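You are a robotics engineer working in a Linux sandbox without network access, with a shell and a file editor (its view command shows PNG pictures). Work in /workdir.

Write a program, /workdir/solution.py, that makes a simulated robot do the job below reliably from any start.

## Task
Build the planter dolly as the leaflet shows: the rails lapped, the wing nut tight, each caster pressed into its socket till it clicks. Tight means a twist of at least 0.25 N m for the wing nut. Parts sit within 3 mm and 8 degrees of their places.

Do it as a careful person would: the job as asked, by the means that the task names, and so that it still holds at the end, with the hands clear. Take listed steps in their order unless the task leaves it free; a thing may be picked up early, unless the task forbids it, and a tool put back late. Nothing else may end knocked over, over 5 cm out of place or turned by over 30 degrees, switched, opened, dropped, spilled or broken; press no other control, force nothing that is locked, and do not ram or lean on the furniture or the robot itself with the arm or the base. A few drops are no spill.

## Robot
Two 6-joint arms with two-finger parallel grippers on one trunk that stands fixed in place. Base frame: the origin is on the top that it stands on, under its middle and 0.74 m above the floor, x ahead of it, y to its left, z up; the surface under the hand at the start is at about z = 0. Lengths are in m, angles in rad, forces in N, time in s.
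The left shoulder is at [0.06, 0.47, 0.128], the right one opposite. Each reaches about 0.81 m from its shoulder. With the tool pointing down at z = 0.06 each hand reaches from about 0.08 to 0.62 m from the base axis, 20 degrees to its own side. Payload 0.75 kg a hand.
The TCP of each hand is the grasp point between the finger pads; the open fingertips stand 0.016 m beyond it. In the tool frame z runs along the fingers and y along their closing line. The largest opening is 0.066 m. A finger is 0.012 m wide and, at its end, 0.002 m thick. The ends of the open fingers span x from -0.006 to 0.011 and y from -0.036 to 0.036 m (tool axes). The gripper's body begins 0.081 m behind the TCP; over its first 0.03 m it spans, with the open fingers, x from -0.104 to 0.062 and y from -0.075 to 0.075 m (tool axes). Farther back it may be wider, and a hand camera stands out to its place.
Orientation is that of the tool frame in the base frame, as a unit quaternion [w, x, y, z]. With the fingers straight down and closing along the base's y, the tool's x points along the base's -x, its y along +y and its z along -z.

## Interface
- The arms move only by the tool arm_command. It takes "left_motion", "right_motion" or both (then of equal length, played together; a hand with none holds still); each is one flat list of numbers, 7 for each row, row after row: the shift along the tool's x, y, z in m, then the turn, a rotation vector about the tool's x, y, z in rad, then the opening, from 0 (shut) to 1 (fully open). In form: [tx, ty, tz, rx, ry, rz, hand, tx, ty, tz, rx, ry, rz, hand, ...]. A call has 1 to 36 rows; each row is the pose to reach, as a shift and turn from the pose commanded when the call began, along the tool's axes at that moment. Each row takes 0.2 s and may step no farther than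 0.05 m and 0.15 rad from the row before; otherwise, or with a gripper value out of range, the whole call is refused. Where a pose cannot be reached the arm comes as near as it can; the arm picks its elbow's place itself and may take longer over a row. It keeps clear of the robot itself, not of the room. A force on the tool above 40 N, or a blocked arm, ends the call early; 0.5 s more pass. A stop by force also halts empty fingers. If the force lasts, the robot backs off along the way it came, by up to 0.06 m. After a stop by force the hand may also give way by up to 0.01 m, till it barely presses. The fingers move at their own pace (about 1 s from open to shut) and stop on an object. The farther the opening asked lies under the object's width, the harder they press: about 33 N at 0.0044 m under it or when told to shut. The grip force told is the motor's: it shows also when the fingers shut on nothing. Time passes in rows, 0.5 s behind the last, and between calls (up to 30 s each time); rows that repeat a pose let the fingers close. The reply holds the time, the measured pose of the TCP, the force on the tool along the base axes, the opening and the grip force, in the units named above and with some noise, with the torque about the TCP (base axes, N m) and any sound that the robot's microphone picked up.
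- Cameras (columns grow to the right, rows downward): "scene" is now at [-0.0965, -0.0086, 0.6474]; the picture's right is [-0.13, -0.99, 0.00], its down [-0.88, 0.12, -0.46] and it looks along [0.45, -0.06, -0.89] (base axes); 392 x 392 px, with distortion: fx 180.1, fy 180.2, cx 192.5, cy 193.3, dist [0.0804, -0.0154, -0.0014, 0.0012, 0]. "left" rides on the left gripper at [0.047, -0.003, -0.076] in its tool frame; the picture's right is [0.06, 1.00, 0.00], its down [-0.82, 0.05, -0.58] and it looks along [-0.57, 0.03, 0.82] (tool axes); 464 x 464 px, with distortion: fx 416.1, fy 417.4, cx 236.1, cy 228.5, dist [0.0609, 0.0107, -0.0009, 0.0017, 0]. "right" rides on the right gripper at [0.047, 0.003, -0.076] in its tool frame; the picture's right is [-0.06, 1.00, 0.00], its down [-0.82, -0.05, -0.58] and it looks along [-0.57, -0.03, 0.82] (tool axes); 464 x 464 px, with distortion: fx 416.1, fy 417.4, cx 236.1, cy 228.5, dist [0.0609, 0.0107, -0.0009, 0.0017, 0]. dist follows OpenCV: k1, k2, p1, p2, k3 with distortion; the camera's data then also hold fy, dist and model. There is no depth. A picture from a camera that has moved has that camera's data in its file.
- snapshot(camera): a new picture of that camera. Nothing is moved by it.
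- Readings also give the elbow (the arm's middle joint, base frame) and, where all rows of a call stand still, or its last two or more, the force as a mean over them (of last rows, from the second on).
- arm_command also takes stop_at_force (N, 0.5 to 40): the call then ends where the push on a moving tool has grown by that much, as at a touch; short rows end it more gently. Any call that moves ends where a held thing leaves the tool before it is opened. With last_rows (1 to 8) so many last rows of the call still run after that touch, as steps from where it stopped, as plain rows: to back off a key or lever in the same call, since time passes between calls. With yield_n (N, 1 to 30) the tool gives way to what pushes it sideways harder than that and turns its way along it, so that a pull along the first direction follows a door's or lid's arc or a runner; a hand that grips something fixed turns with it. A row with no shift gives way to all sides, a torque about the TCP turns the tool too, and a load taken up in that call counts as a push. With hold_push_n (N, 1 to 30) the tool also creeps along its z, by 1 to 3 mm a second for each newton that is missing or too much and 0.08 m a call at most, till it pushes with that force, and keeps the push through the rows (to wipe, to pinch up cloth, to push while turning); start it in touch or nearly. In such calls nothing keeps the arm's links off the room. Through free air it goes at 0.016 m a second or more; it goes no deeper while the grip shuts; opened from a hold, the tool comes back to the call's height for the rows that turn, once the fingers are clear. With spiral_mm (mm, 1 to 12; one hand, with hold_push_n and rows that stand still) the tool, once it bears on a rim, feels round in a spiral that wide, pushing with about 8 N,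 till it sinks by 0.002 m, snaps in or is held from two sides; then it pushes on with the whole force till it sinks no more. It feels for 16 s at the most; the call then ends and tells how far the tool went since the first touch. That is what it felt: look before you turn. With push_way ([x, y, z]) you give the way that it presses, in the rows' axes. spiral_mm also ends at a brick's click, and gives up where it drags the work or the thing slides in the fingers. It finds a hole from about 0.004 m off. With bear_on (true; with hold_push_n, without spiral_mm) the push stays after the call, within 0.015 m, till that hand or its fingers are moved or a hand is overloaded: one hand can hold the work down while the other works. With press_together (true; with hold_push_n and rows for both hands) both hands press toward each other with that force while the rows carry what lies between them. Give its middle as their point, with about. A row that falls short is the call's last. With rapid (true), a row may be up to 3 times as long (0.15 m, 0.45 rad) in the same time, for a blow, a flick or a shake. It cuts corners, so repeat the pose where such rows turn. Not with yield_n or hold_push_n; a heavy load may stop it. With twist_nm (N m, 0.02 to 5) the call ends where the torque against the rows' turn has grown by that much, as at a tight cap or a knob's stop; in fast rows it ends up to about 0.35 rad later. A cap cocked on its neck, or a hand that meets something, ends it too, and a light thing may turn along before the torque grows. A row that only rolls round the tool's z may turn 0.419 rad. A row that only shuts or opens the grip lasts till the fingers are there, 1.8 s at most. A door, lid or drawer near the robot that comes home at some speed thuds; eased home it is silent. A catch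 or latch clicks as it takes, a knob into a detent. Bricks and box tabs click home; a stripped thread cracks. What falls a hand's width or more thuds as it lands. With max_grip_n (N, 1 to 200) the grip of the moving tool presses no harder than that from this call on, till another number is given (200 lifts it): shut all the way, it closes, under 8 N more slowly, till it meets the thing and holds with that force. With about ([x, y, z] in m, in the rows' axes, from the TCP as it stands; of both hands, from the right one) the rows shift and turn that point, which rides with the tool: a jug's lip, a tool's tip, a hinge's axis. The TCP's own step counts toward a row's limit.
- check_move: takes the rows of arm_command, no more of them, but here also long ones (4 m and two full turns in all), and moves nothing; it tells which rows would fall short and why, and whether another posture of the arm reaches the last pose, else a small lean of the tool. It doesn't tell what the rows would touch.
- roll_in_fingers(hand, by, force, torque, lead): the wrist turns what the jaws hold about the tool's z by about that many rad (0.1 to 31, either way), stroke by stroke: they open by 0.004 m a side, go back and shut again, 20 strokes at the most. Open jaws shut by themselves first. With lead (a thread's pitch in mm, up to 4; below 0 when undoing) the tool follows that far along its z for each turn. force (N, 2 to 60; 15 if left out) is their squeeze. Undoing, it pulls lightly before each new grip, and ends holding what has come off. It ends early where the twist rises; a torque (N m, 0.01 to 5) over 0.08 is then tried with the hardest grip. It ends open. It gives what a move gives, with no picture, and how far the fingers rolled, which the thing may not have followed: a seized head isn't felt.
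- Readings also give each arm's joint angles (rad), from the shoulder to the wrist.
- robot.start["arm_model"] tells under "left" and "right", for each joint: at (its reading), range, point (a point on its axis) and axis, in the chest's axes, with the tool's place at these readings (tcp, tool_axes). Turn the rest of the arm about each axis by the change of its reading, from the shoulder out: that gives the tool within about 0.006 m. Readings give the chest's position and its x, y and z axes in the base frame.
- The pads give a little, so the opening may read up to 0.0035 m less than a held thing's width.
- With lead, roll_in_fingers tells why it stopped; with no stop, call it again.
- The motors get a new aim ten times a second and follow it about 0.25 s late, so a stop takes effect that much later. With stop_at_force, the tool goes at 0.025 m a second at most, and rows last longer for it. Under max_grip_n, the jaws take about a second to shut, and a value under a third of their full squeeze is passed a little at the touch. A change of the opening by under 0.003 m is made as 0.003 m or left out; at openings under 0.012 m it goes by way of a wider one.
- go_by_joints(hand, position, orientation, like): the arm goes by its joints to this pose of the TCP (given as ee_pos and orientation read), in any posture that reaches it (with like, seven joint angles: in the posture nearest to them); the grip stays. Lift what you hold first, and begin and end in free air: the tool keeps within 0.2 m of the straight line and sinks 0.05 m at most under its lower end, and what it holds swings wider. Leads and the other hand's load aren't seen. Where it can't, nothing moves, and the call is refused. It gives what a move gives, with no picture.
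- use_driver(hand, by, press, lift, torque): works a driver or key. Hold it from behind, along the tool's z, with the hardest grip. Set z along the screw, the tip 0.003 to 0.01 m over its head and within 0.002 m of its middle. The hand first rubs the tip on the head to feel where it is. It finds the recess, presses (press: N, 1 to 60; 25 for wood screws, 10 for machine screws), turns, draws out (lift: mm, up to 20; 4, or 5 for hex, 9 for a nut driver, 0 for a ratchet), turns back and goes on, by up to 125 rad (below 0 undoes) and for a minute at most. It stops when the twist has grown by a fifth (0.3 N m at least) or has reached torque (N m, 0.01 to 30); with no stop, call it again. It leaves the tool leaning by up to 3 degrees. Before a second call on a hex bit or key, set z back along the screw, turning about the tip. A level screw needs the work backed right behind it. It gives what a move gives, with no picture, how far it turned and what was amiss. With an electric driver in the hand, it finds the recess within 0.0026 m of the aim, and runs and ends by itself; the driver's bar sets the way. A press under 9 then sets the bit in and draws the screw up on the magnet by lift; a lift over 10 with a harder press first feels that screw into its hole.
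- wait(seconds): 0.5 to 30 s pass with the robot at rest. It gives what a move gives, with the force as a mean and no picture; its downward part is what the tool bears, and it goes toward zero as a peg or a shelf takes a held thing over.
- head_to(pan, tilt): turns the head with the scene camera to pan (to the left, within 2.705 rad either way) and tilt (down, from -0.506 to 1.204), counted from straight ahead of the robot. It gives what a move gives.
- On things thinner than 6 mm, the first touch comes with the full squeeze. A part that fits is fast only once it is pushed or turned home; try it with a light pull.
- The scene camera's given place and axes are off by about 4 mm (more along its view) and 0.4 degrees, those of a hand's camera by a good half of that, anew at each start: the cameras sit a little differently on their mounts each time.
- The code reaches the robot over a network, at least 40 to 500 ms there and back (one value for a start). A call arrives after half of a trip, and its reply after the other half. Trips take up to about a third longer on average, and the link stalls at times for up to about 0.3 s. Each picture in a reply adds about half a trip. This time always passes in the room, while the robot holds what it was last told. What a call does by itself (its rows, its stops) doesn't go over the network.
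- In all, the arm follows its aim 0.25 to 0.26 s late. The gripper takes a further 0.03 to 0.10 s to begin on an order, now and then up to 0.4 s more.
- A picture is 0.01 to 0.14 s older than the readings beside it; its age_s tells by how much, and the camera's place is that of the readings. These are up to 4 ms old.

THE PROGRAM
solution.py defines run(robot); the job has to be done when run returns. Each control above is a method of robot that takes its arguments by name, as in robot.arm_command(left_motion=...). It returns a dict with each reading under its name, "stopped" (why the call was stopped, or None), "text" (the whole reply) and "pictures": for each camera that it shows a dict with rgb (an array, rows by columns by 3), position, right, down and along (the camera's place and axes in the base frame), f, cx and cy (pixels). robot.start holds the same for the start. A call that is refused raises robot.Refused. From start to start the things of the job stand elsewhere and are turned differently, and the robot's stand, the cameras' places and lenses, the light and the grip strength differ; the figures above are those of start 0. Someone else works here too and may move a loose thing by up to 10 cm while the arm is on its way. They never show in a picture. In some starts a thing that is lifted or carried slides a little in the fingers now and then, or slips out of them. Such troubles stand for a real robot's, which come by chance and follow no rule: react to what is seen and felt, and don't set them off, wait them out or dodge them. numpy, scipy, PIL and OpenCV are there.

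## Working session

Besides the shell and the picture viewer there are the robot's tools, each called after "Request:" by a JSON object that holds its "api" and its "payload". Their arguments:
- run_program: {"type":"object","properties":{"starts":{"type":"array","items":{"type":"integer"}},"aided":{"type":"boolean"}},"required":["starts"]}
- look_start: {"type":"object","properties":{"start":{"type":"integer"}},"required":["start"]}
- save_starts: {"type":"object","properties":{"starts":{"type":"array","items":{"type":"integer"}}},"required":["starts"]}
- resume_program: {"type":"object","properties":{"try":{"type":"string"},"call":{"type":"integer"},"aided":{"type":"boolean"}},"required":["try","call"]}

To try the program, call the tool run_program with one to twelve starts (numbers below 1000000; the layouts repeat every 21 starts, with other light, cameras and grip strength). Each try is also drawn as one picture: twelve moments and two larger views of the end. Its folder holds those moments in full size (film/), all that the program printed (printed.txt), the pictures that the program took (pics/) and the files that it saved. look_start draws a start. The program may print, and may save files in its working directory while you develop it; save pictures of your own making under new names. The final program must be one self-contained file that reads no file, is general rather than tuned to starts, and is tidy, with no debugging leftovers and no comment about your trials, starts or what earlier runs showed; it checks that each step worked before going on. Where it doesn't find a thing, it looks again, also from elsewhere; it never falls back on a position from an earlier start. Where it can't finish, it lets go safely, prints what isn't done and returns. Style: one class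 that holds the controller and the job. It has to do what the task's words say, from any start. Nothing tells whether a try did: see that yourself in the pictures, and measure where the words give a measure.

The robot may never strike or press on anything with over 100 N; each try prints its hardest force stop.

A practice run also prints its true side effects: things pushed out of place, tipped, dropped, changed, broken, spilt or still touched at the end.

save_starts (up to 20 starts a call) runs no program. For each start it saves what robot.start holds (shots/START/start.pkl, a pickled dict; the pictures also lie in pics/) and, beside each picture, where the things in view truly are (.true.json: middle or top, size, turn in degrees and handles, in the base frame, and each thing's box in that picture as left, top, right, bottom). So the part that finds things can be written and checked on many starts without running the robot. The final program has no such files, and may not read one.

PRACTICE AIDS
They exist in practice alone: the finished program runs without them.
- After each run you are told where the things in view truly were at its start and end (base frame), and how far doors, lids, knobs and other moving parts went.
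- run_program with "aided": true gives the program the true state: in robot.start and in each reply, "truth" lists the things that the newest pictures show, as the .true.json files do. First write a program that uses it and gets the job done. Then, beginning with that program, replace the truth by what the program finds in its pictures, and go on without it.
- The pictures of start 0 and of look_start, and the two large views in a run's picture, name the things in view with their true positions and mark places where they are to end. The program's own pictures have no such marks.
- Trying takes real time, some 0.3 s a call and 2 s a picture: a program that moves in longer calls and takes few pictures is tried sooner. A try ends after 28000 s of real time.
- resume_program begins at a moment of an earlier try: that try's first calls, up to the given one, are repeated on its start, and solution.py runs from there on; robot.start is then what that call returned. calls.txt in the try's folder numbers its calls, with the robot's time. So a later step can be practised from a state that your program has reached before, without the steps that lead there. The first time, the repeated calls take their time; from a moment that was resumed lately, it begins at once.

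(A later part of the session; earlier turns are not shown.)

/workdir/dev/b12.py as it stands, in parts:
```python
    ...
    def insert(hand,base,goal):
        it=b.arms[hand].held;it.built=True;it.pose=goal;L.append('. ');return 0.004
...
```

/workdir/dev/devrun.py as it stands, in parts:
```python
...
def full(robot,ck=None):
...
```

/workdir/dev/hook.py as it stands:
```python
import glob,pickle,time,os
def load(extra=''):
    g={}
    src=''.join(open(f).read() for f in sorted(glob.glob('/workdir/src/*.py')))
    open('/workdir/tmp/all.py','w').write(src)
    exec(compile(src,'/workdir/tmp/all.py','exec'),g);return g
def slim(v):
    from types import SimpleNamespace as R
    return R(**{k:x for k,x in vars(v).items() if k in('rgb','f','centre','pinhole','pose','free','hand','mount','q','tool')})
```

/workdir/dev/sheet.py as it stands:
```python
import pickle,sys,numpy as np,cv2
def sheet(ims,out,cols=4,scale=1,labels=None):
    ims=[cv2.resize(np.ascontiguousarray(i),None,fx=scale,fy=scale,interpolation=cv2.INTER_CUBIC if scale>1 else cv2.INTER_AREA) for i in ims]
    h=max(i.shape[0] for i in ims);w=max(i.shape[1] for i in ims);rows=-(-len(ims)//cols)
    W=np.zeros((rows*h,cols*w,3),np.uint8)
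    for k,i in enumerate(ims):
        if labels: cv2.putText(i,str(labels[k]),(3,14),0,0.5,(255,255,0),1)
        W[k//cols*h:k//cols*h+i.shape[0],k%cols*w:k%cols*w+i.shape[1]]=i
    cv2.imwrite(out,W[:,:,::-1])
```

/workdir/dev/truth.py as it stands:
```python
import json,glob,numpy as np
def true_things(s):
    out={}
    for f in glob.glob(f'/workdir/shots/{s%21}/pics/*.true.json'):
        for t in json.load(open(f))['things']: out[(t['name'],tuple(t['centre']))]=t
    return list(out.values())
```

```bash
cd /workdir; cat dev/b12.py; cat dev/b11.py | head -60; cat > solution.py <<'E'
import sys; sys.path.insert(0,'/workdir/dev')
from devrun import *
def run(robot): full(robot)
E
```

```text
from b11 import *
def fake(b):
    L=b.log=[]
    def pick(item,way):
        a=b.arms[way.hand];a.held=item;a.grasp=way.grasp;item.pose=way.pose;L.append('%s%s(%.0f)'%(item.kind.name[:3],way.hand[0].upper(),way.cost))
    def put(hand,goal): b.arms[hand].held.pose=goal;b.arms[hand].held=None;L.append('v ')
    def insert(hand,base,goal):
        it=b.arms[hand].held;it.built=True;it.pose=goal;L.append('. ');return 0.004
    def let_go(hand,height=0): b.arms[hand].held=None
    def fasten(item):
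        if item.kind is NUT:
            item.pose[2,3]=RAIL_TOP
            for a in b.arms.values(): a.held=None
        elif not b.stances([shifted(item.pose, UP * 16 * MM)], PRESSES[item.kind.name], b.rooms([item]), True): L.append('NOPRESS ')
        item.done=True
    b.pick=pick;b.put_down=put;b.insert=insert;b.let_go=let_go;b.fasten=fasten
if __name__=='__main__':
    ims=[]
    for s in map(int,sys.argv[1:]):
        b=world(s);fake(b);t=time.time()
        try:
            while b.advance(): pass
        except RuntimeError as e: b.log.append('FAIL '+str(e))
        print(s,round(time.time()-t),''.join(b.log),flush=True)
from b8 import *
KN={k.name:k for k in KINDS}
def world(s):
    st=pickle.load(open(f'shots/{s}/start.pkl','rb'));b=DollyBuilder(Record(start=st));b.things=[];b.area=np.array([[-.04,-.58],[.76,.53]])
    for t in true_things(s):
        k=KN[NAME.get(t['name'],t['name'])];yaw=t['yaw']*DEG+(90*DEG if k is LEAFLET else 0)
        p=frame(rz(yaw))@k.rests[0].pose;p[:2,3]+=np.array(t['centre'][:2])-apply(p,k.shape.middle)[:2];p[2,3]+=max(0,t['foot_top_z'][0]+.001)*(t['foot_top_z'][0]>.01)
        b.things.append(thing(k,p))
    if not b.first(SOCKET_BLOCK): b.things.append(thing(SOCKET_BLOCK,frame(rz(90*DEG),(.28,.125,0))))
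    return b
def pic(b):
    H=b.terrain();im=np.dstack([np.uint8(np.clip(H*3000+60*(H>0),0,255))]*3)
    im[...,0]|=np.uint8(height_map([thing(BOLT_RAIL,b.site),thing(CROSS_RAIL,b.site@LAPPED)])>0)*200
    return im[::-1,::-1][60:440,100:800]
if __name__=='__main__':
    ims=[]
    for s in range(20):
        b=world(s);t=time.time();S=b.sites();print(s,len(S),round(time.time()-t,1),end='; ');b.site=S[0];ims.append(pic(b))
    sheet(ims,'tmp/a.png',4,0.55,labels=list(range(20)))
```

```bash
cd /workdir; sed -i 's/KN={k.name:k for k in KINDS}/KN={k.name:k for ks in SEARCHES for k in ks}/' dev/b11.py; cat dev/b8.py | head -20; (timeout 550 python3 dev/b12.py 0 1 2 3 4 5 6 7 8 9 > tmp/b12a.txt 2>&1 &) ; timeout 550 python3 dev/b12.py 10 11 12 13 14 15 16 17 18 19 > tmp/b12b.txt 2>&1; cat tmp/b12a.txt tmp/b12b.txt
```

```text
import sys,pickle,glob,time;sys.path.insert(0,'/workdir/dev');import hook;G=hook.load();globals().update(G);from sheet import sheet
from truth import true_things
np.set_printoptions(precision=2,suppress=True,linewidth=200)
def revive(v):
    r=undistorted(dict(rgb=v.rgb,f=v.f,cx=v.centre[0],cy=v.centre[1],position=v.pose[:3,3],right=v.pose[:3,0],down=v.pose[:3,1],along=v.pose[:3,2]))
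    v.gx,v.gy=r.gx,r.gy;classify(v,[]);return v
NAME={'caster socket':'socket','stem caster':'caster'}
def report(things,s):
    out=[]
    for t in true_things(s):
        n=NAME.get(t['name'],t['name']);c=[i for i in things if i.kind.name==n]
        if not c: out.append(n+' MISSING');continue
        i=min(c,key=lambda i:np.linalg.norm(middle_of(i)-t['centre']));e=(middle_of(i)-t['centre'])*1000
        out.append('%s %s%.1f/%.2f'%(n[:6],'' if np.linalg.norm(e)<3 else '!!'+str(e.round()),np.linalg.norm(e),i.score))
    print(s,' | '.join(sorted(out)))
if __name__=='__main__':
  G['DEBUG']=len(sys.argv)==2
  for d in sys.argv[1:]:
    tr,views,cor=pickle.load(open(d+'/log.pkl','rb'));s=int(d.split('start')[1]);views=[revive(v) for v in views]
    things=[thing(MAST,np.eye(4))]+[thing(ARM_BASE,frame(place=SHOULDER[h]*[1,1,0])) for h in HANDS];ts=[];A=table_area(views)
0 26 casR(0)v bolR(0)v croR(1). winR(2)v winR(1)v winR(0). socL(0). socR(1)v socR(0). socL(0). socL(1)v socR(0). casR(1). casR(2)v casR(1). casR(0)v casR(1). casR(1). 
1 17 bolR(0)v croL(1). winR(0)v winR(1)v winR(0). socR(0). socL(0). socR(0). socL(1)v socR(0). casR(1). casR(1). casR(2). casR(2). 
2 19 casL(0)v casR(0)v bolL(1)v croL(1). winL(1)v winL(0). socL(0). socL(0). socL(0). socL(1). casL(1). casR(0)v casR(1). casR(1). casR(2). 
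3 25 casR(0)v bolR(0)v croL(1). winL(1)v winL(0). socL(0). socL(0). socL(0). socL(2)v socR(0). casR(1). casR(2)v casR(1). casR(4). casR(1). 
4 18 socR(0)v bolR(0)v casR(0)v croR(1). winR(1)v winR(0). socR(0). socR(0). socL(0). socL(1)v socR(0). casR(1). casR(1). casR(2). casR(1). 
5 20 casR(0)v bolR(0)v croL(1). winL(2)v winL(1)v winR(1). socL(0). socL(0). socL(0)v socR(0). socL(0)v socR(0). casR(1). casR(3). casR(1). casR(0)v casR(2). 
6 16 socR(0)v casR(0)v bolR(1)v croR(1). winR(5)v winR(0). socR(0). socR(0). socR(0). socL(0)v socR(0). casR(1). casR(1). casR(1). casR(0)v casR(2). 
7 24 casR(1)v bolR(1)v croL(1). winR(1)v winR(1)v winR(3). socR(0). socR(0). socL(0)v socR(0). socL(0)v socR(1). casR(0)v casR(1). casR(3)v casR(1). casL(1). casR(1). 
8 22 bolR(1)v croL(1). winR(0)v winR(1)v winR(0). socL(0). socL(0). socL(0). socL(1)v socR(0). casR(1). casR(0)v casR(1). casR(2). casR(2). 
9 15 bolL(1)v croL(1). winL(1)v winL(1)v winL(0). socL(0). socL(0). socL(0). socL(0). casL(3). casR(1)v casL(2). casR(0)v casR(1). casR(0)v casR(1). 
10 19 bolL(0)v croL(1). winL(0)v winL(1)v winL(0). socL(0). socL(0). socL(0). socL(0). casL(2)v casL(1). casL(2). casR(0)v casR(1). casR(0)v casR(1). 
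11 17 casR(1)v bolL(0)v croL(1). winL(1)v winL(0). socL(0). socL(0). socL(0). socL(0). casR(1). casR(1). casR(0)v casR(1). casR(1). 
12 18 bolL(0)v croL(1). winL(1)v winL(1)v winL(0). socL(0). socL(0). socL(0). socL(0). casL(1)v casL(1). casR(0)v casR(1). casL(1)v casL(1). casR(1). 
13 36 croL(1). winR(0)v winR(1)v winR(0). socL(0). socL(0). socL(1)v socR(0). socL(0)v socL(1)v socR(0). casR(0)v casR(1). casL(2). casR(0)v casR(1). casR(0)v casR(1). 
14 15 socR(0)v bolR(1)v croR(1). winL(1)v winR(0). socL(0). socR(0). socL(0). socL(0). casR(3). casR(1). casR(1). casR(2). 
15 19 winL(0)v bolR(0)v croL(1). winL(1)v winL(0). socL(0). socL(0). socR(0). socL(1)v socR(0). casR(1). casR(3). casR(0)v casL(1). casR(3). 
16 19 casR(0)v bolL(1)v croR(2). winL(0)v winL(1)v winL(0). socL(1). socL(0). socL(0). socL(0). casR(1)v casR(1). casR(1). casR(0)v casR(1). casR(1). 
17 21 casR(0)v bolL(0)v croL(1). winL(0)v winL(1)v winL(0). socL(0). socL(0). socL(0). socL(0). casR(1). casR(1)v casL(1). casR(3)v casR(1). casR(1). 
18 18 bolR(0)v croL(1). winR(0)v winR(1)v winR(0). socL(0). socL(0). socL(0). socL(0)v socR(0). casR(3). casR(1). casR(1). casR(0)v casR(1). 
19 21 casR(0)v bolR(0)v casL(0)v croL(1). winR(2)v winR(0). socR(0). socL(0). socL(0). socL(1)v socR(0). casL(1). casR(2). casR(1). casR(1)v casR(1). 
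```

Request:
{"api": "run_program", "payload": {"starts": [1,2,3,4,6,7], "aided": true}}

```text
start 1: the program ran to its end; ended at 1085 s after 663 calls; force stops 0; side effects: none; picture: runs/037_start1/film.png
truly, at the start (base frame, m): bolt rail middle [0.344, -0.16, 0.02], turned 4.0 degrees; cross rail middle [0.207, 0.09, 0.013], turned -87.0 degrees; caster socket middle [0.117, 0.043, 0.016], turned -108.0 degrees; caster socket middle [0.415, 0.235, 0.016], turned 32.0 degrees; caster socket middle [0.29, -0.055, 0.016], turned 174.0 degrees; caster socket middle [0.326, -0.222, 0.016], turned -10.0 degrees; wing nut middle [0.094, -0.204, 0.009], turned 131.0 degrees; stem caster middle [0.32, -0.588, 0.013], turned -62.0 degrees; stem caster middle [0.507, -0.375, 0.013], turned -33.0 degrees; stem caster middle [0.301, -0.269, 0.013], turned 83.0 degrees; stem caster middle [0.531, -0.485, 0.013], turned -65.0 degrees; caster block middle [0.32, -0.455, 0.018], turned -90.0 degrees; caster block middle [0.215, -0.415, 0.018], turned -90.0 degrees
truly, at the end (base frame, m): bolt rail middle [0.2, -0.112, 0.02], turned -3.0 degrees; cross rail middle [0.2, -0.112, 0.013], turned -92.0 degrees; wing nut middle [0.2, -0.112, 0.038], turned 39.0 degrees; stem caster middle [0.075, -0.116, 0.054], turned -92.0 degrees; stem caster middle [0.203, -0.228, 0.054], turned 57.0 degrees; stem caster middle [0.329, -0.108, 0.054], turned 70.0 degrees; stem caster middle [0.195, 0.008, 0.054], turned -152.0 degrees; caster block middle [0.32, -0.455, 0.018], turned -90.0 degrees; caster block middle [0.215, -0.415, 0.018], turned -90.0 degrees
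Setback: the socket is not where it was
The dolly is built.
#663 END t=1085 cpu=70

start 2: the program ran to its end; ended at 1543 s after 920 calls; force stops 0; side effects: none; picture: runs/037_start2/film.png
truly, at the start (base frame, m): bolt rail middle [0.416, 0.019, 0.02], turned 23.0 degrees; cross rail middle [0.401, 0.486, 0.013], turned -75.0 degrees; caster socket middle [0.197, 0.238, 0.016], turned -117.0 degrees; caster socket middle [0.157, 0.363, 0.016], turned -11.0 degrees; caster socket middle [0.283, 0.237, 0.016], turned 76.0 degrees; caster socket middle [0.089, 0.189, 0.016], turned 137.0 degrees; wing nut middle [0.313, 0.156, 0.009], turned 125.0 degrees; stem caster middle [0.153, 0.092, 0.013], turned -79.0 degrees; stem caster middle [0.43, -0.297, 0.013], turned -39.0 degrees; stem caster middle [0.244, -0.283, 0.013], turned 112.0 degrees; stem caster middle [0.102, -0.066, 0.013], turned 37.0 degrees; caster block middle [0.32, -0.155, 0.018], turned -90.0 degrees; caster block middle [0.215, -0.115, 0.018], turned -90.0 degrees; socket block middle [0.28, 0.425, 0.013], turned -90.0 degrees; leaflet middle [0.691, 0.077, 0.133], turned -93.0 degrees
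truly, at the end (base frame, m): bolt rail middle [0.294, 0.072, 0.02], turned 32.0 degrees; cross rail middle [0.294, 0.072, 0.013], turned 123.0 degrees; wing nut middle [0.294, 0.072, 0.038], turned 9.0 degrees; stem caster middle [0.232, 0.168, 0.054], turned -58.0 degrees; stem caster middle [0.392, 0.145, 0.054], turned 137.0 degrees; stem caster middle [0.18, -0.002, 0.054], turned -131.0 degrees; stem caster middle [0.353, -0.039, 0.054], turned -147.0 degrees; socket block middle [0.28, 0.425, 0.013], turned -90.0 degrees
Setback: the cross rail is not in its seat
Setback: the cross rail is not in its seat
Setback: the caster is not where it was
The dolly is built.
#920 END t=1543 cpu=112

start 3: the program ran to its end; ended at 2278 s after 1396 calls; force stops 0; side effects: none; picture: runs/037_start3/film.png
truly, at the start (base frame, m): bolt rail middle [0.409, -0.06, 0.02], turned 94.0 degrees; cross rail middle [0.438, 0.341, 0.013], turned -63.0 degrees; caster socket middle [0.238, 0.112, 0.016], turned -60.0 degrees; caster socket middle [0.179, 0.005, 0.016], turned 16.0 degrees; caster socket middle [0.2, 0.346, 0.016], turned 47.0 degrees; caster socket middle [0.495, 0.081, 0.016], turned -178.0 degrees; wing nut middle [0.094, 0.211, 0.009], turned 108.0 degrees; stem caster middle [0.232, -0.332, 0.013], turned 143.0 degrees; stem caster middle [0.158, -0.34, 0.013], turned -120.0 degrees; stem caster middle [0.271, -0.047, 0.013], turned -61.0 degrees; stem caster middle [0.319, -0.365, 0.013], turned 56.0 degrees; caster block middle [0.32, -0.255, 0.018], turned -90.0 degrees; caster block middle [0.215, -0.215, 0.018], turned -90.0 degrees; socket block middle [0.28, 0.325, 0.013], turned -90.0 degrees; leaflet middle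 [0.669, -0.086, 0.133], turned -92.0 degrees
truly, at the end (base frame, m): bolt rail middle [0.229, 0.062, 0.02], turned 128.0 degrees; cross rail middle [0.229, 0.062, 0.013], turned -141.0 degrees; caster socket middle [0.326, 0.14, 0.023], turned -144.0 degrees; caster socket middle [0.153, 0.16, 0.023], turned -18.0 degrees; wing nut middle [0.229, 0.062, 0.038], turned 99.0 degrees; stem caster middle [0.125, -0.026, 0.054], turned -124.0 degrees; stem caster middle [0.319, 0.149, 0.054], turned 130.0 degrees; stem caster middle [0.309, -0.027, 0.054], turned 68.0 degrees; stem caster middle [0.144, 0.154, 0.054], turned -142.0 degrees; socket block middle [0.28, 0.325, 0.013], turned -90.0 degrees; caster block middle [0.32, -0.255, 0.018], turned -90.0 degrees
Setback: the bolt rail is not where it was
Setback: the wing nut does not go in
Setback: the wing nut does not go in
Setback: the socket is not where it was
Setback: the socket is not in its seat
Setback: the fingers missed the caster
The dolly is built.
#1396 END t=2278 cpu=185

start 4: the program ran to its end; ended at 1158 s after 646 calls; force stops 1, the hardest at 68 N; side effects: none; picture: runs/037_start4/film.png
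truly, at the start (base frame, m): bolt rail middle [0.49, -0.135, 0.02], turned 97.0 degrees; cross rail middle [0.161, 0.137, 0.013], turned -67.0 degrees; caster socket middle [0.384, 0.141, 0.016], turned 161.0 degrees; caster socket middle [0.395, -0.045, 0.016], turned -77.0 degrees; caster socket middle [0.175, -0.067, 0.016], turned 106.0 degrees; caster socket middle [0.538, 0.075, 0.016], turned 67.0 degrees; wing nut middle [0.266, -0.181, 0.009], turned 92.0 degrees; stem caster middle [0.097, -0.267, 0.013], turned 112.0 degrees; stem caster middle [0.394, -0.199, 0.013], turned -18.0 degrees; stem caster middle [0.326, -0.308, 0.013], turned 98.0 degrees; stem caster middle [0.303, -0.084, 0.013], turned -131.0 degrees; socket block middle [0.28, 0.125, 0.013], turned -90.0 degrees; caster block middle [0.215, -0.415, 0.018], turned -90.0 degrees; caster block middle [0.32, -0.455, 0.018], turned -90.0 degrees; leaflet middle [0.687, -0.193, 0.133], turned -87.0 degrees
truly, at the end (base frame, m): bolt rail middle [0.162, -0.076, 0.02], turned 98.0 degrees; cross rail middle [0.162, -0.076, 0.013], turned 10.0 degrees; caster socket middle [0.144, 0.048, 0.023], turned 120.0 degrees; caster socket middle [0.285, -0.055, 0.023], turned -52.0 degrees; caster socket middle [0.039, -0.097, 0.023], turned -15.0 degrees; wing nut middle [0.162, -0.076, 0.038], turned 80.0 degrees; stem caster middle [0.097, -0.267, 0.013], turned 112.0 degrees; stem caster middle [0.394, -0.199, 0.013], turned -18.0 degrees; stem caster middle [0.326, -0.308, 0.013], turned 98.0 degrees; stem caster middle [0.492, -0.299, 0.013], turned -150.0 degrees; socket block middle [0.28, 0.125, 0.013], turned -90.0 degrees
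Setback: the cross rail is not where it was
Setback: there is no room to press the socket
Setback: there is no free way for the right arm
Setback: there is no free way for the right arm
Setback: there is no free way for the right arm
Not fitted: 4 x caster
#646 END t=1158 cpu=78

start 6: the program ran to its end; ended at 1046 s after 510 calls; force stops 0; side effects: none; picture: runs/037_start6/film.png
truly, at the start (base frame, m): bolt rail middle [0.443, -0.065, 0.02], turned 100.0 degrees; cross rail middle [0.191, 0.022, 0.013], turned 92.0 degrees; caster socket middle [0.412, 0.19, 0.016], turned -151.0 degrees; caster socket middle [0.284, -0.162, 0.016], turned -179.0 degrees; caster socket middle [0.266, -0.231, 0.016], turned 16.0 degrees; caster socket middle [0.333, 0.031, 0.016], turned 73.0 degrees; wing nut middle [0.14, -0.308, 0.009], turned 120.0 degrees; stem caster middle [0.307, -0.289, 0.013], turned 87.0 degrees; stem caster middle [0.436, -0.429, 0.013], turned 26.0 degrees; stem caster middle [0.074, -0.12, 0.013], turned 67.0 degrees; stem caster middle [0.347, -0.597, 0.013], turned 144.0 degrees; caster block middle [0.32, -0.455, 0.018], turned -90.0 degrees; caster block middle [0.215, -0.415, 0.018], turned -90.0 degrees; leaflet middle [0.663, -0.282, 0.133], turned -88.0 degrees; socket block middle [0.28, 0.125, 0.013], turned -90.0 degrees
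truly, at the end (base frame, m): bolt rail middle [0.264, -0.138, 0.02], turned -144.0 degrees; cross rail middle [0.264, -0.138, 0.013], turned 127.0 degrees; caster socket middle [0.412, 0.19, 0.016], turned -151.0 degrees; caster socket middle [0.428, -0.298, 0.016], turned 151.0 degrees; caster socket middle [0.128, 0.061, 0.011], turned 0.0 degrees; caster socket middle [0.397, -0.009, 0.016], turned 73.0 degrees; wing nut middle [0.264, -0.138, 0.038], turned -156.0 degrees; stem caster middle [0.288, -0.315, 0.013], turned 107.0 degrees; stem caster middle [0.436, -0.429, 0.013], turned 26.0 degrees; stem caster middle [0.071, -0.119, 0.013], turned 80.0 degrees; stem caster middle [0.347, -0.597, 0.013], turned 144.0 degrees; caster block middle [0.32, -0.455, 0.018], turned -90.0 degrees; caster block middle [0.215, -0.415, 0.018], turned -90.0 degrees
Setback: the lapped rails is not where it was
Setback: the socket is not where it was
Setback: no good hold on the socket was found
Setback: the socket is not where it was
Not fitted: 4 x socket, 4 x caster
#510 END t=1046 cpu=106

start 7: the program ran to its end; ended at 1956 s after 1167 calls; force stops 0; side effects: none; picture: runs/037_start7/film.png
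truly, at the start (base frame, m): bolt rail middle [0.415, -0.117, 0.02], turned -3.0 degrees; cross rail middle [0.118, 0.092, 0.013], turned 92.0 degrees; caster socket middle [0.204, 0.229, 0.016], turned 77.0 degrees; caster socket middle [0.23, 0.299, 0.016], turned -156.0 degrees; caster socket middle [0.451, -0.032, 0.016], turned -67.0 degrees; caster socket middle [0.296, -0.175, 0.016], turned -1.0 degrees; wing nut middle [0.208, -0.153, 0.009], turned -102.0 degrees; stem caster middle [0.231, -0.269, 0.013], turned -148.0 degrees; stem caster middle [0.468, -0.239, 0.013], turned -155.0 degrees; stem caster middle [0.091, -0.136, 0.013], turned 99.0 degrees; stem caster middle [0.309, -0.342, 0.013], turned -113.0 degrees; socket block middle [0.28, 0.125, 0.013], turned -90.0 degrees; caster block middle [0.298, -0.434, 0.018], turned -101.0 degrees; caster block middle [0.215, -0.415, 0.018], turned -90.0 degrees; leaflet middle [0.693, -0.149, 0.133], turned -92.0 degrees
truly, at the end (base frame, m): bolt rail middle [0.213, -0.069, 0.02], turned 100.0 degrees; cross rail middle [0.213, -0.069, 0.013], turned 12.0 degrees; caster socket middle [0.191, 0.054, 0.023], turned 87.0 degrees; caster socket middle [0.236, -0.192, 0.023], turned 10.0 degrees; wing nut middle [0.213, -0.069, 0.038], turned -168.0 degrees; stem caster middle [0.336, -0.033, 0.054], turned 87.0 degrees; stem caster middle [0.468, -0.239, 0.013], turned -155.0 degrees; stem caster middle [0.087, -0.104, 0.054], turned -109.0 degrees; stem caster middle [0.23, -0.201, 0.056], turned -124.0 degrees; caster block middle [0.298, -0.438, 0.018], turned -100.0 degrees; caster block middle [0.215, -0.415, 0.018], turned -90.0 degrees
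Setback: the cross rail does not go in
Setback: the bolt rail is not where it was
Setback: the fingers missed the caster
Setback: the caster is not where it was
Setback: the caster is not in its seat
Not fitted: 2 x caster
#1167 END t=1956 cpu=127
```

```bash
cd /workdir; cat dev/rp.py; cat dev/m.py; grep -v -E 'settle|feed|stroke' runs/037_start4/detail.txt | cut -c1-330
```

```text
"""offline replay of a run's pictures"""
import sys,re,json,glob;sys.path.insert(0,'/workdir/dev')
from devrun import *
from sheet import sheet
def replies(run):
    R={};n=None
    for line in open(f'/workdir/runs/{run}/replies.txt'):
        m=re.match(r'#(\d+) ',line)
        if m: n=int(m[1]);R[n]={'stopped':None};continue
        k,_,v=line.partition(': ')
        try: R[n][k]=json.loads(v)
        except Exception: R[n][k]=v.strip()
    return R
def picture(f):
    d=json.load(open(f));d['rgb']=cv2.imread(f[:-5]+'.png')[:,:,::-1].copy();return d
def views(b,run,lo,hi):
    R=replies(run);out=[]
    fs=sorted([f for f in glob.glob(f'/workdir/runs/{run}/pics/*.json') if '/000_' not in f],key=lambda f:int(f.split('/')[-1].split('_')[0]))
    ns=[int(l.split()[0]) for l in open(f'/workdir/runs/{run}/calls.txt') if 'snapshot' in l][-len(fs):]
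    for n,f in zip(ns,fs):
        hand=f.split('/')[-1][:-5].split('_')[1]
        if lo<=n<=hi and hand in HANDS and n>0:
            b.read(R[max(k for k in R if k<n)]);b.robot=Record(n=n,snapshot=lambda camera:dict(pictures={hand:picture(f)}));v=b.look(hand);v.n=n;out.append(v)
    return out
def state(ck):
    b=Dev.__new__(Dev);vars(b).update(undump('/workdir/runs/'+ck));b.robot=Record(n=0);b.note=lambda *a:None;[vars(a).setdefault('tints',[]) for a in b.arms.values()];return b
def fresh(run):
    """calibrate anew from the run's first scan"""
    R=replies(run);st=dict(pictures={h:picture(f'/workdir/runs/{run}/pics/000_{h}.json') for h in HANDS})
    s=int(run.split('start')[1]);old=undump(sorted(glob.glob(f'/workdir/runs/{run}/ck*.pkl'),key=lambda f:int(f.split('ck')[-1][:-4]))[0])
    b=Dev.__new__(Dev);vars(b).update(old);b.note=lambda *a:None;b.clicked=False
    for a in b.arms.values(): a.given_mount=a.mount=getattr(a,'given_mount',a.mount);a.correction=np.zeros(18);a.base=np.eye(4);a.tints=[]
    V=views(b,run,1,50)[:22];ok=b.calibrate(V);return b,V,old
import sys,glob,cv2
from sheet import sheet
# usage: m.py cols scale files...
fs=[f for a in sys.argv[3:] for f in sorted(glob.glob(a))]
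sheet([cv2.imread(f)[:,:,::-1] for f in fs],'/workdir/tmp/a.png',int(sys.argv[1]),float(sys.argv[2]),[f.split('/')[-1][:-4] for f in fs])
#47 survey [('lea', [689, -193, 133]), ('cro', [160, 137, 13]), ('bol', [490, -136, 19]), ('cas', [318, -456, 19]), ('cas', [213, -415, 18]), ('soc', [279, 125, 14]), ('soc', [174, -67, 16]), ('soc', [384, 140, 16]), ('soc', [538, 74, 15]), ('soc', [394, -46, 16]), ('cas', [301, -84, 13]), ('cas', [96, -266, 14]), ('cas', [325, 
#47 CK  t=111
#49 sighted socket score 0.65/0.60 seen 153 0.985 [[ 0.4 -0.3  0.2] mm [-0.   0.   0.1] deg]
#53 shut right [[0.2 0.9 0.3] mm [ 0. -0.  0.] deg] 22.100
#55 held socket score 0.60/0.55 seen 160 [[0.6 0.1 0.1] mm [0.1 0.1 0.2] deg]
#59 down right [[ 0.2 -1.5  0.4] mm [-0.6 -0.1  0.2] deg]
#63 sighted bolt rail score 0.77/0.65 seen 341 0.984 [[-0.1 -0.3  0.8] mm [0.  0.  0.1] deg]
#71 shut right [[ 0.7 -0.5  1. ] mm [-0.6  0.1  0.3] deg] 44.800
#73 held bolt rail score 0.66/0.45 seen 259 [[ 0.3  0.1 -0.3] mm [-0.3  0.1 -0.1] deg]
#77 down right [[ 0.2  0.2 -0.3] mm [ 0.  -0.   0.1] deg]
#79 CK  t=181
#81 sighted caster score 0.51/0.41 seen 347 0.993 [[ 0.1  0.1 -0. ] mm [-0.  -0.  -0.1] deg]
#90 shut right [[-0.   0.2 -1.5] mm [-0.3 -0.  -0.1] deg] 44.800
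#92 held caster score 0.53/0.49 seen 542 [[ 1.4  0.1 -0.2] mm [ 0.4  0.7 -0.2] deg]
#95 down right [[-0.7  0.8 -0.4] mm [-0.2 -0.3 -0.5] deg]
#99 sighted cross rail score 0.82/0.77 seen 276 0.994 [[ 0.2 -0.2  0.4] mm [0.1 0.  0.1] deg]
#104 shut right [[ 0.7 -0.3  0.3] mm [0.2 0.1 0.3] deg] 44.800
#106 held cross rail score 0.78/0.72 seen 171 [[0.8 0.1 0.1] mm [-0.1 -0.1 -0.2] deg]
#106 sighted bolt rail score 0.68/0.56 seen 27 0.775 [[-0.3  0.1 -0. ] mm [ 0.  -0.   0.1] deg]
#120 insert cross rail 0 0 14.141 -0.004
#122 held cross rail score 0.77/0.71 seen 171 [[-0.  0. -0.] mm [-0.  0.  0.] deg]
#122 sighted bolt rail score 0.68/0.41 seen 15 0.746 [[ 1.6  0.9 -0. ] mm [ 0.  -0.  -0.1] deg]
#143 insert cross rail 0 0 26.628 -0.027
#145 CK  t=273
#147 sighted cross rail score 0.75/0.49 seen 106 0.985 [[ 0.3  1.1 -0.5] mm [-0.1 -0.1 -0.6] deg]
#160 press 7 [-0.39 -0.18  0.6 ] [ 1.6  7.3 11.2] False False
#161 CK  t=295
#163 sighted wing nut score 0.53/0.51 seen 132 0.904 [[ 1.1 -0.4  0.3] mm [ 0.  -0.   0.1] deg]
#171 shut right [[-0.7  0.4 -0.6] mm [ 0.2 -0.2  0.1] deg] 39.800
#173 held wing nut score 0.56/0.53 seen 161 [[ 1.   0.2 -1.6] mm [-0.  -0.6 -1. ] deg]
#177 down right [[ 1.2 -0.8  1.1] mm [0.  0.3 0.2] deg]
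#181 sighted wing nut score 0.54/0.45 seen 136 0.947 [[1.  0.3 0.1] mm [-0.   0.  -0.3] deg]
#186 shut right [[0.7 0.5 1.7] mm [-0.3  0.6  0.1] deg] 16.800
#188 held wing nut score 0.59/0.53 seen 147 [[ 1.6  0.2 -2.1] mm [ 0.1 -0.4  0.1] deg]
#188 sighted bolt rail score 0.60/0.47 seen 65 0.897 [[1.2 0.4 0.2] mm [ 0.  -0.  -0.2] deg]
#200 insert wing nut 0 0 4.865 0.190
#200 CK  t=352
#206 sighted lapped rails score 0.66/0.58 seen 353 0.998 [[-1.1  0.6  0. ] mm [ 0. -0. -1.] deg]
#206 sighted wing nut score 0.54/0.50 seen 187 0.995 [[ 0.2 -0.9 -0.4] mm [-0.   0.  -0.1] deg]
#208 shut right [[-0.   0.9  0.8] mm [ 0.3 -0.1 -1.6] deg] 16.800
#213 sighted lapped rails score 0.68/0.61 seen 357 0.997 [[-0.8 -0.8 -0.1] mm [ 0.  -0.  -0.1] deg]
#213 sighted wing nut score 0.54/0.48 seen 191 0.995 [[ 0.1 -0.8 -0.3] mm [-0.   0.   0.1] deg]
#214 shut right [[-0.8 -0.4 -0.1] mm [-0.2  0.2 -0.1] deg] 16.800
#219 sighted lapped rails score 0.63/0.54 seen 351 0.995 [[ 0.7 -0.2  0.2] mm [ 0.   0.  -0.3] deg]
#219 sighted wing nut score 0.56/0.52 seen 190 0.995 [[ 0.1 -0.7  0.4] mm [0.  0.  2.6] deg]
#220 shut right [[-0.7  0.3 -1.9] mm [ 0.2 -0.3  2.5] deg] 16.800
#225 sighted lapped rails score 0.65/0.56 seen 355 0.997 [[-0.5 -0.3  0.1] mm [ 0.  -0.   0.1] deg]
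#225 sighted wing nut score 0.52/0.45 seen 193 0.985 [[ 0.2 -0.8 -0. ] mm [-0.   0.   1.4] deg]
#227 shut right [[-0.  -0.1  0.2] mm [-0.2  0.3  1.5] deg] 16.800
#232 sighted lapped rails score 0.64/0.55 seen 352 0.996 [[0.1 0.2 0.2] mm [ 0.  -0.  -0.1] deg]
#232 sighted wing nut score 0.53/0.46 seen 189 0.990 [[ 0.1 -0.8  0. ] mm [0.  0.  0.8] deg]
#234 shut right [[ 0.1 -0.3  0.1] mm [-0.1  0.2  0.7] deg] 16.800
#239 sighted lapped rails score 0.66/0.58 seen 355 0.997 [[ 0.3  0.4 -0.3] mm [0.  0.  0.2] deg]
#239 sighted wing nut score 0.52/0.44 seen 187 0.984 [[ 0.1 -0.8 -0.8] mm [-0.   0.   0.4] deg]
#241 shut right [[0.2 0.7 0.6] mm [-0.3  0.1  0.9] deg] 16.800
#246 sighted lapped rails score 0.69/0.62 seen 348 0.996 [[0.3 0.  0.3] mm [0. 0. 0.] deg]
#246 sighted wing nut score 0.56/0.52 seen 193 0.958 [[ 0.  -0.5  0.7] mm [0.  0.  1.6] deg]
#248 shut right [[ 0.  -0.4 -1.1] mm [ 0.2 -0.1  1.8] deg] 16.800
#253 sighted lapped rails score 0.69/0.62 seen 355 0.995 [[0.5 0.2 0. ] mm [0.1 0.  0. ] deg]
#253 sighted wing nut score 0.56/0.52 seen 196 0.957 [[ 0.2 -0.9  0. ] mm [0. 0. 1.] deg]
#256 shut right [[-0.9  0.7 -0.3] mm [0.1 0.  0.8] deg] 16.800
#261 sighted lapped rails score 0.72/0.66 seen 356 0.995 [[-0.3  0.2  0.1] mm [ 0.1  0.  -0. ] deg]
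#261 sighted wing nut score 0.56/0.49 seen 192 0.937 [[ 0.1 -0.6  0.1] mm [0.  0.  1.2] deg]
#262 shut right [[-1.4 -0.2  0.1] mm [ 0.1 -0.2  1.2] deg] 16.800
#268 sighted lapped rails score 0.68/0.61 seen 349 0.987 [[0.1 0.2 0.3] mm [ 0.   0.  -0.1] deg]
#268 sighted wing nut score 0.55/0.48 seen 195 0.955 [[ 0.1 -0.8  0.3] mm [ 0.   0.  12.9] deg]
#272 shut right [[-0.4  1.  -0. ] mm [-0.  -0.1 12.7] deg] 16.500
#277 sighted lapped rails score 0.64/0.55 seen 356 0.991 [[-1.8 -0.5 -0.1] mm [ 0.  -0.   0.2] deg]
#277 sighted wing nut score 0.58/0.48 seen 194 0.945 [[ 0.2 -0.9 -0.4] mm [-0.   0.   1.9] deg]
#279 shut right [[-0.2  0.1  0.9] mm [-0.1  0.1  2.4] deg] 16.800
#285 sighted lapped rails score 0.56/0.42 seen 358 0.990 [[-0.4 -0.2  0. ] mm [ 0.  0. -1.] deg]
#285 sighted wing nut score 0.56/0.49 seen 194 0.976 [[ 0.2 -0.9  0.2] mm [ 0.   0.  13.2] deg]
#286 shut right [[-0.  -0.2  0.5] mm [-0.2  0.  11.6] deg] 16.500
#296 CK  t=560
#299 sighted socket score 0.58/0.54 seen 150 0.990 [[-0.2  0.7  0.6] mm [ 0.  0. -0.] deg]
#306 shut right [[ 1.7 -0.8  0.8] mm [ 1.  -0.2  0.3] deg] 22.700
#308 held socket score 0.57/0.53 seen 160 [[ 0.1  0.1 -0. ] mm [-0.4  0.5 -0.2] deg]
#308 sighted cross rail score 0.12/0.09 seen 136 0.880 [[-2.7  5.  -0. ] mm [ 0.  -0.  -0.5] deg]
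#310 held socket score 0.53/0.48 seen 159 [[ 0.3  0.  -0.8] mm [ 0.2 -0.3 -0.1] deg]
#314 down right [[0.5 0.7 0.8] mm [ 0.4 -0.1  0.2] deg]
#365 survey [('cro', [158, -81, 13]), ('bol', [158, -81, 20]), ('win', [155, -79, 39]), ('lea', [689, -193, 133]), ('cas', [213, -415, 18]), ('cas', [318, -456, 19]), ('soc', [279, 125, 14]), ('soc', [99, -179, 16]), ('soc', [538, 74, 16]), ('soc', [384, 140, 16]), ('soc', [394, -45, 16]), ('cas', [490, -300, 14]), ('cas', [96, 
#365 CK  t=706
#367 sighted socket score 0.65/0.59 seen 148 0.984 [[ 0.4 -0.3  0.3] mm [-0.   0.   0.1] deg]
#371 shut right [[ 0.2 -0.7  1.1] mm [-0.1  1.1  0.4] deg] 22.700
#373 held socket score 0.59/0.55 seen 165 [[ 0.5  0.1 -0. ] mm [-0.3  0.4  0. ] deg]
#373 sighted bolt rail score 0.74/0.69 seen 122 0.975 [[ 0.5 -0.3  0.2] mm [ 0.  -0.  -0.1] deg]
#385 insert socket 0 0 0.084 0.156
#387 held socket score 0.60/0.56 seen 165 [[ 0.   0.  -0.1] mm [-0.   0.  -0.1] deg]
#387 sighted bolt rail score 0.71/0.55 seen 116 0.961 [[-0.5  0.8  0.1] mm [ 0.  -0.   0.4] deg]
#407 insert socket 0 0 16.290 0.114
#409 CK  t=774
#411 sighted socket score 0.59/0.54 seen 147 0.995 [[0.4 2.  1.5] mm [0.4 0.  1.8] deg]
#425 press 7 [-0.85 -2.08  0.95] [-0.6  1.7  4.3] False False
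#426 CK  t=793
#428 sighted socket score 0.68/0.66 seen 154 0.984 [[-0.  -0.3  0.4] mm [ 0.  -0.  -0.1] deg]
#432 shut right [[0.7 0.6 3.3] mm [ 0.1  0.4 -0.1] deg] 22.700
#434 held socket score 0.63/0.57 seen 153 [[0.1 0.1 0.8] mm [ 0.3  0.3 -0.1] deg]
#434 sighted cross rail score 0.78/0.76 seen 143 0.998 [[-0.1  2.1 -0.1] mm [ 0.  -0.   0.3] deg]
#446 insert socket 0 0 0.331 -0.135
#448 held socket score 0.64/0.58 seen 153 [[ 0.  0. -0.] mm [-0.  -0.   0.1] deg]
#448 sighted cross rail score 0.78/0.76 seen 153 0.997 [[ 0.  -0.3 -0.2] mm [-0. -0.  0.] deg]
#465 insert socket 0 0 17.381 -0.189
#467 CK  t=845
#469 sighted socket score 0.55/0.52 seen 150 0.995 [[2.8 2.6 0.4] mm [ 0.  -0.2 -0.9] deg]
#479 press 7 [0.45 0.02 0.84] [ 1.6  1.9 11.1] False False
#480 CK  t=864
#483 sighted socket score 0.59/0.54 seen 154 0.986 [[0.1 0.  0.1] mm [-0. -0. -0.] deg]
#487 shut left [[-0.6  0.3  0.4] mm [-0.3 -0.1 -0.3] deg] 22.400
#489 held socket score 0.50/0.44 seen 163 [[-0.8 -0.1  0.4] mm [0.2 0.4 0. ] deg]
#489 sighted bolt rail score 0.72/0.68 seen 116 0.986 [[ 3.5  1.8 -0.2] mm [-0.   0.   0.6] deg]
#510 insert socket 0 0 18.063 -0.217
#512 CK  t=912
#514 sighted socket score 0.49/0.46 seen 149 0.996 [[-0.4  0.7  0.7] mm [ 0.  -0.3 -1.1] deg]
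#524 press 7 [-0.08  0.11  1.47] [0.  4.1 8.9] False False
#525 CK  t=928
#527 sighted socket score 0.68/0.62 seen 123 0.993 [[ 1.1 -0.1  0.1] mm [0. 0. 0.] deg]
#536 shut left [[0.5 0.6 1.3] mm [-0.  -0.2  0.2] deg] 22.100
#538 held socket score 0.61/0.55 seen 138 [[-0.8 -0.1 -0.7] mm [-0.   0.1 -0.2] deg]
#542 down left [[-0.1 -1.1  1.7] mm [0.1 0.1 0. ] deg]
#547 sighted socket score 0.67/0.62 seen 150 0.955 [[-0.4 -0.3  0.3] mm [-0. -0. -0.] deg]
#556 shut right [[ 0.   0.9 -1.6] mm [ 0.2 -0.1 -0.4] deg] 22.100
#558 held socket score 0.61/0.53 seen 158 [[ 0.3  0.1 -0.5] mm [ 0.1  0.  -0.2] deg]
#558 sighted cross rail score 0.82/0.76 seen 74 0.998 [[-0.7  0.1  0.3] mm [-0.  -0.   0.3] deg]
#576 insert socket 0 0 18.883 0.304
#578 CK  t=1006
#627 survey [('cro', [161, -77, 13]), ('bol', [161, -77, 20]), ('win', [157, -74, 39]), ('soc', [180, -200, 23]), ('soc', [38, -98, 23]), ('soc', [142, 47, 23]), ('soc', [284, -55, 23]), ('lea', [690, -193, 132]), ('cas', [213, -415, 18]), ('cas', [318, -456, 19]), ('soc', [280, 125, 14]), ('cas', [490, -301, 14]), ('cas', [96, 
#627 CK  t=1119
#629 sighted socket score 0.52/0.49 seen 147 0.995 [[-0.3  0.2  0.3] mm [-0.3  0.   0.7] deg]
#642 press 7 [-0.6  -0.58  0.98] [-0.2 -2.8 11.2] False False
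#643 CK  t=1152
#645 survey [('cro', [161, -77, 13]), ('bol', [161, -77, 20]), ('win', [157, -74, 39]), ('soc', [180, -200, 23]), ('soc', [38, -98, 23]), ('soc', [142, 47, 23]), ('soc', [284, -55, 23]), ('lea', [690, -193, 132]), ('cas', [213, -415, 18]), ('cas', [318, -456, 19]), ('soc', [280, 125, 14]), ('cas', [490, -301, 14]), ('cas', [96, 
#645 survey [('cro', [161, -77, 13]), ('bol', [161, -77, 20]), ('win', [157, -74, 39]), ('soc', [180, -200, 23]), ('soc', [38, -98, 23]), ('soc', [142, 47, 23]), ('soc', [284, -55, 23]), ('lea', [690, -193, 132]), ('cas', [213, -415, 18]), ('cas', [318, -456, 19]), ('soc', [280, 125, 14]), ('cas', [490, -301, 14]), ('cas', [96, 
#646 END t=1158 cpu=78
```

View /workdir/runs/037_start4/film.png

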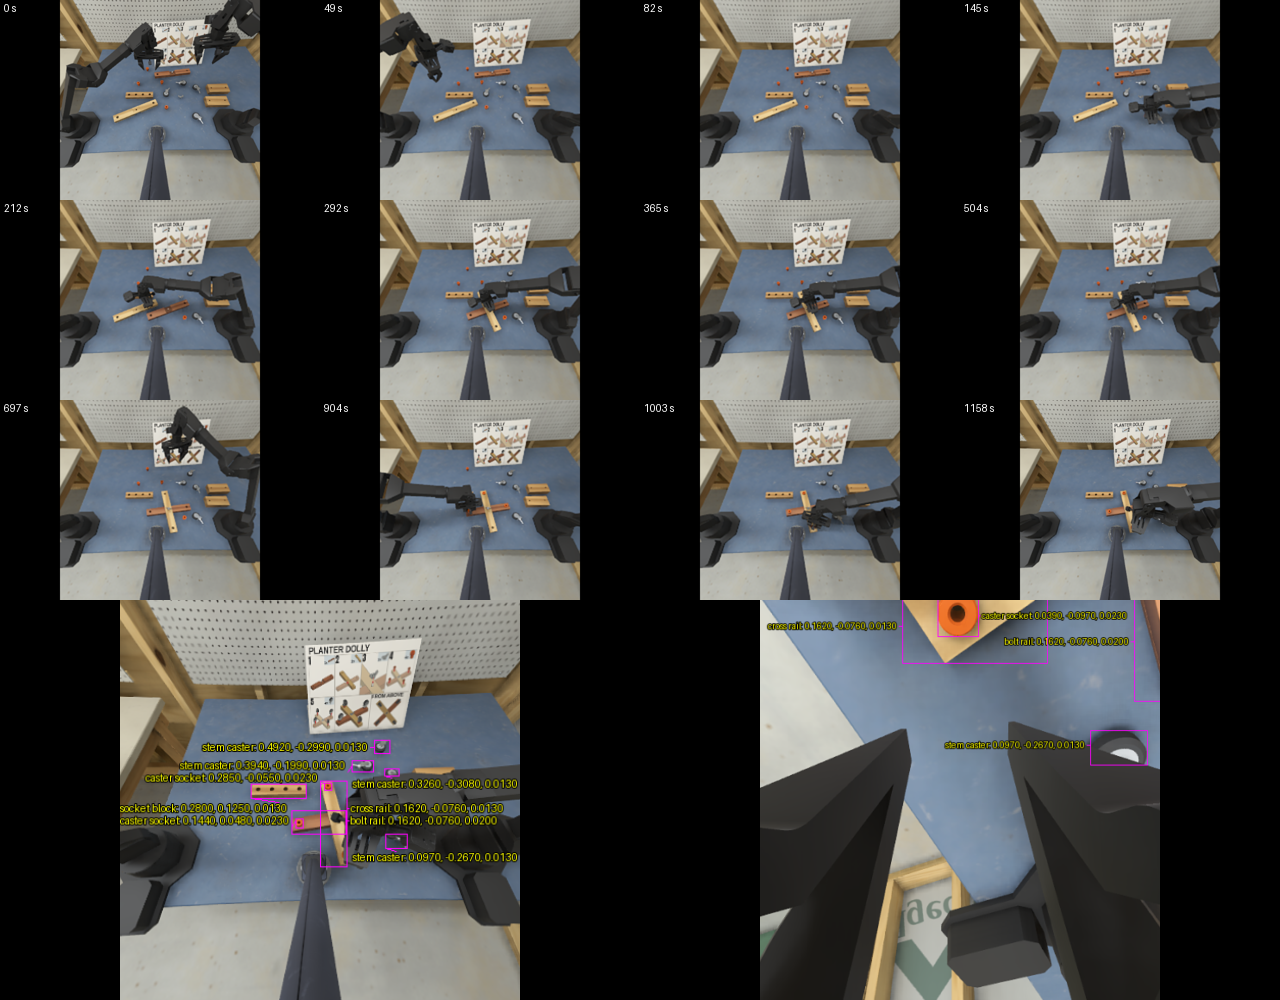

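```bash
cd /workdir; grep -n -i -E 'stopped|refus|block' runs/037_start4/replies.txt | head; grep -n -B3 -A25 -i 'force on\|stopped' runs/037_start4/replies.txt | head -80; tail -22 runs/037_start4/calls.txt | cut -c1-200; cat runs/037_start4/printed.txt | cut -c1-200
```

```text
7630:stopped in row 1 (right hand): the force on the tool passed its limit at 68 N (the readings are from after the stop); the commanded pose is now the measured one
7627-chest axes: [[1.0, 0.0, 0.0], [0.0, 1.0, 0.0], [0.0, 0.0, 1.0]]
7628-head pan, tilt: [-0.021, 1.072]
7629-stops so far: 1, the hardest at 68 N
7630:stopped in row 1 (right hand): the force on the tool passed its limit at 68 N (the readings are from after the stop); the commanded pose is now the measured one
7631-#423 arm_command [3] {}
7632-time_s: 789.8
7633-left_ee_pos: [0.2833, 0.6145, 0.2462]
7634-left_orientation: [0.009, -0.28, 0.96, -0.023]
7635-left_contact_force: [0.5, 0.5, -0.2]
7636-left_moment: [0.0, 0.01, 0.02]
7637-left_width: 0.0661
7638-left_grip_force: 0.0
7639-left_joint angles: [-0.611, -0.309, 0.0, 1.833, 0.049, 1.614, -0.042]
7640-left_elbow: [0.0321, 0.45, 0.4318]
7641-right_ee_pos: [0.1736, -0.1952, 0.0569]
7642-right_orientation: [-0.027, -0.531, 0.847, 0.009]
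7643-right_contact_force: [-1.7, -7.6, 8.4]
7644-right_moment: [0.16, -0.04, -0.01]
7645-right_width: 0.0137
7646-right_grip_force: 0.0
7647-right_joint angles: [1.148, -0.003, 0.0, 2.185, 0.052, 0.998, 0.0]
7648-right_elbow: [0.0839, -0.4169, 0.428]
7649-right joints allow a turn about the tool's z of: [2.967, -2.967]
7650-chest position: [-0.0001, -0.0001, 0.128]
7651-chest axes: [[1.0, 0.0, 0.0001], [0.0, 1.0, -0.0001], [-0.0001, 0.0001, 1.0]]
7652-head pan, tilt: [-0.021, 1.072]
7653-stops so far: 1, the hardest at 68 N
7654-#424 arm_command [1] {}
7655-time_s: 790.7
625 1115.7 s snapshot
626 1118.6 s arm_command
627 1118.8 s snapshot
628 1134.7 s arm_command
629 1134.9 s snapshot
630 1136.6 s arm_command
631 1137.8 s arm_command
632 1139.0 s arm_command
633 1140.1 s arm_command
634 1141.5 s arm_command
635 1142.6 s arm_command
636 1144.0 s arm_command
637 1145.2 s arm_command
638 1146.3 s arm_command
639 1147.4 s arm_command
640 1148.5 s arm_command
641 1149.4 s arm_command
642 1150.8 s arm_command
643 1152.1 s arm_command
644 1155.2 s arm_command
645 1156.8 s arm_command
646 1158.4 s arm_command
Setback: the cross rail is not where it was
Setback: there is no room to press the socket
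Setback: there is no free way for the right arm
Setback: there is no free way for the right arm
Setback: there is no free way for the right arm
Not fitted: 4 x caster
#646 END t=1158 cpu=78
```

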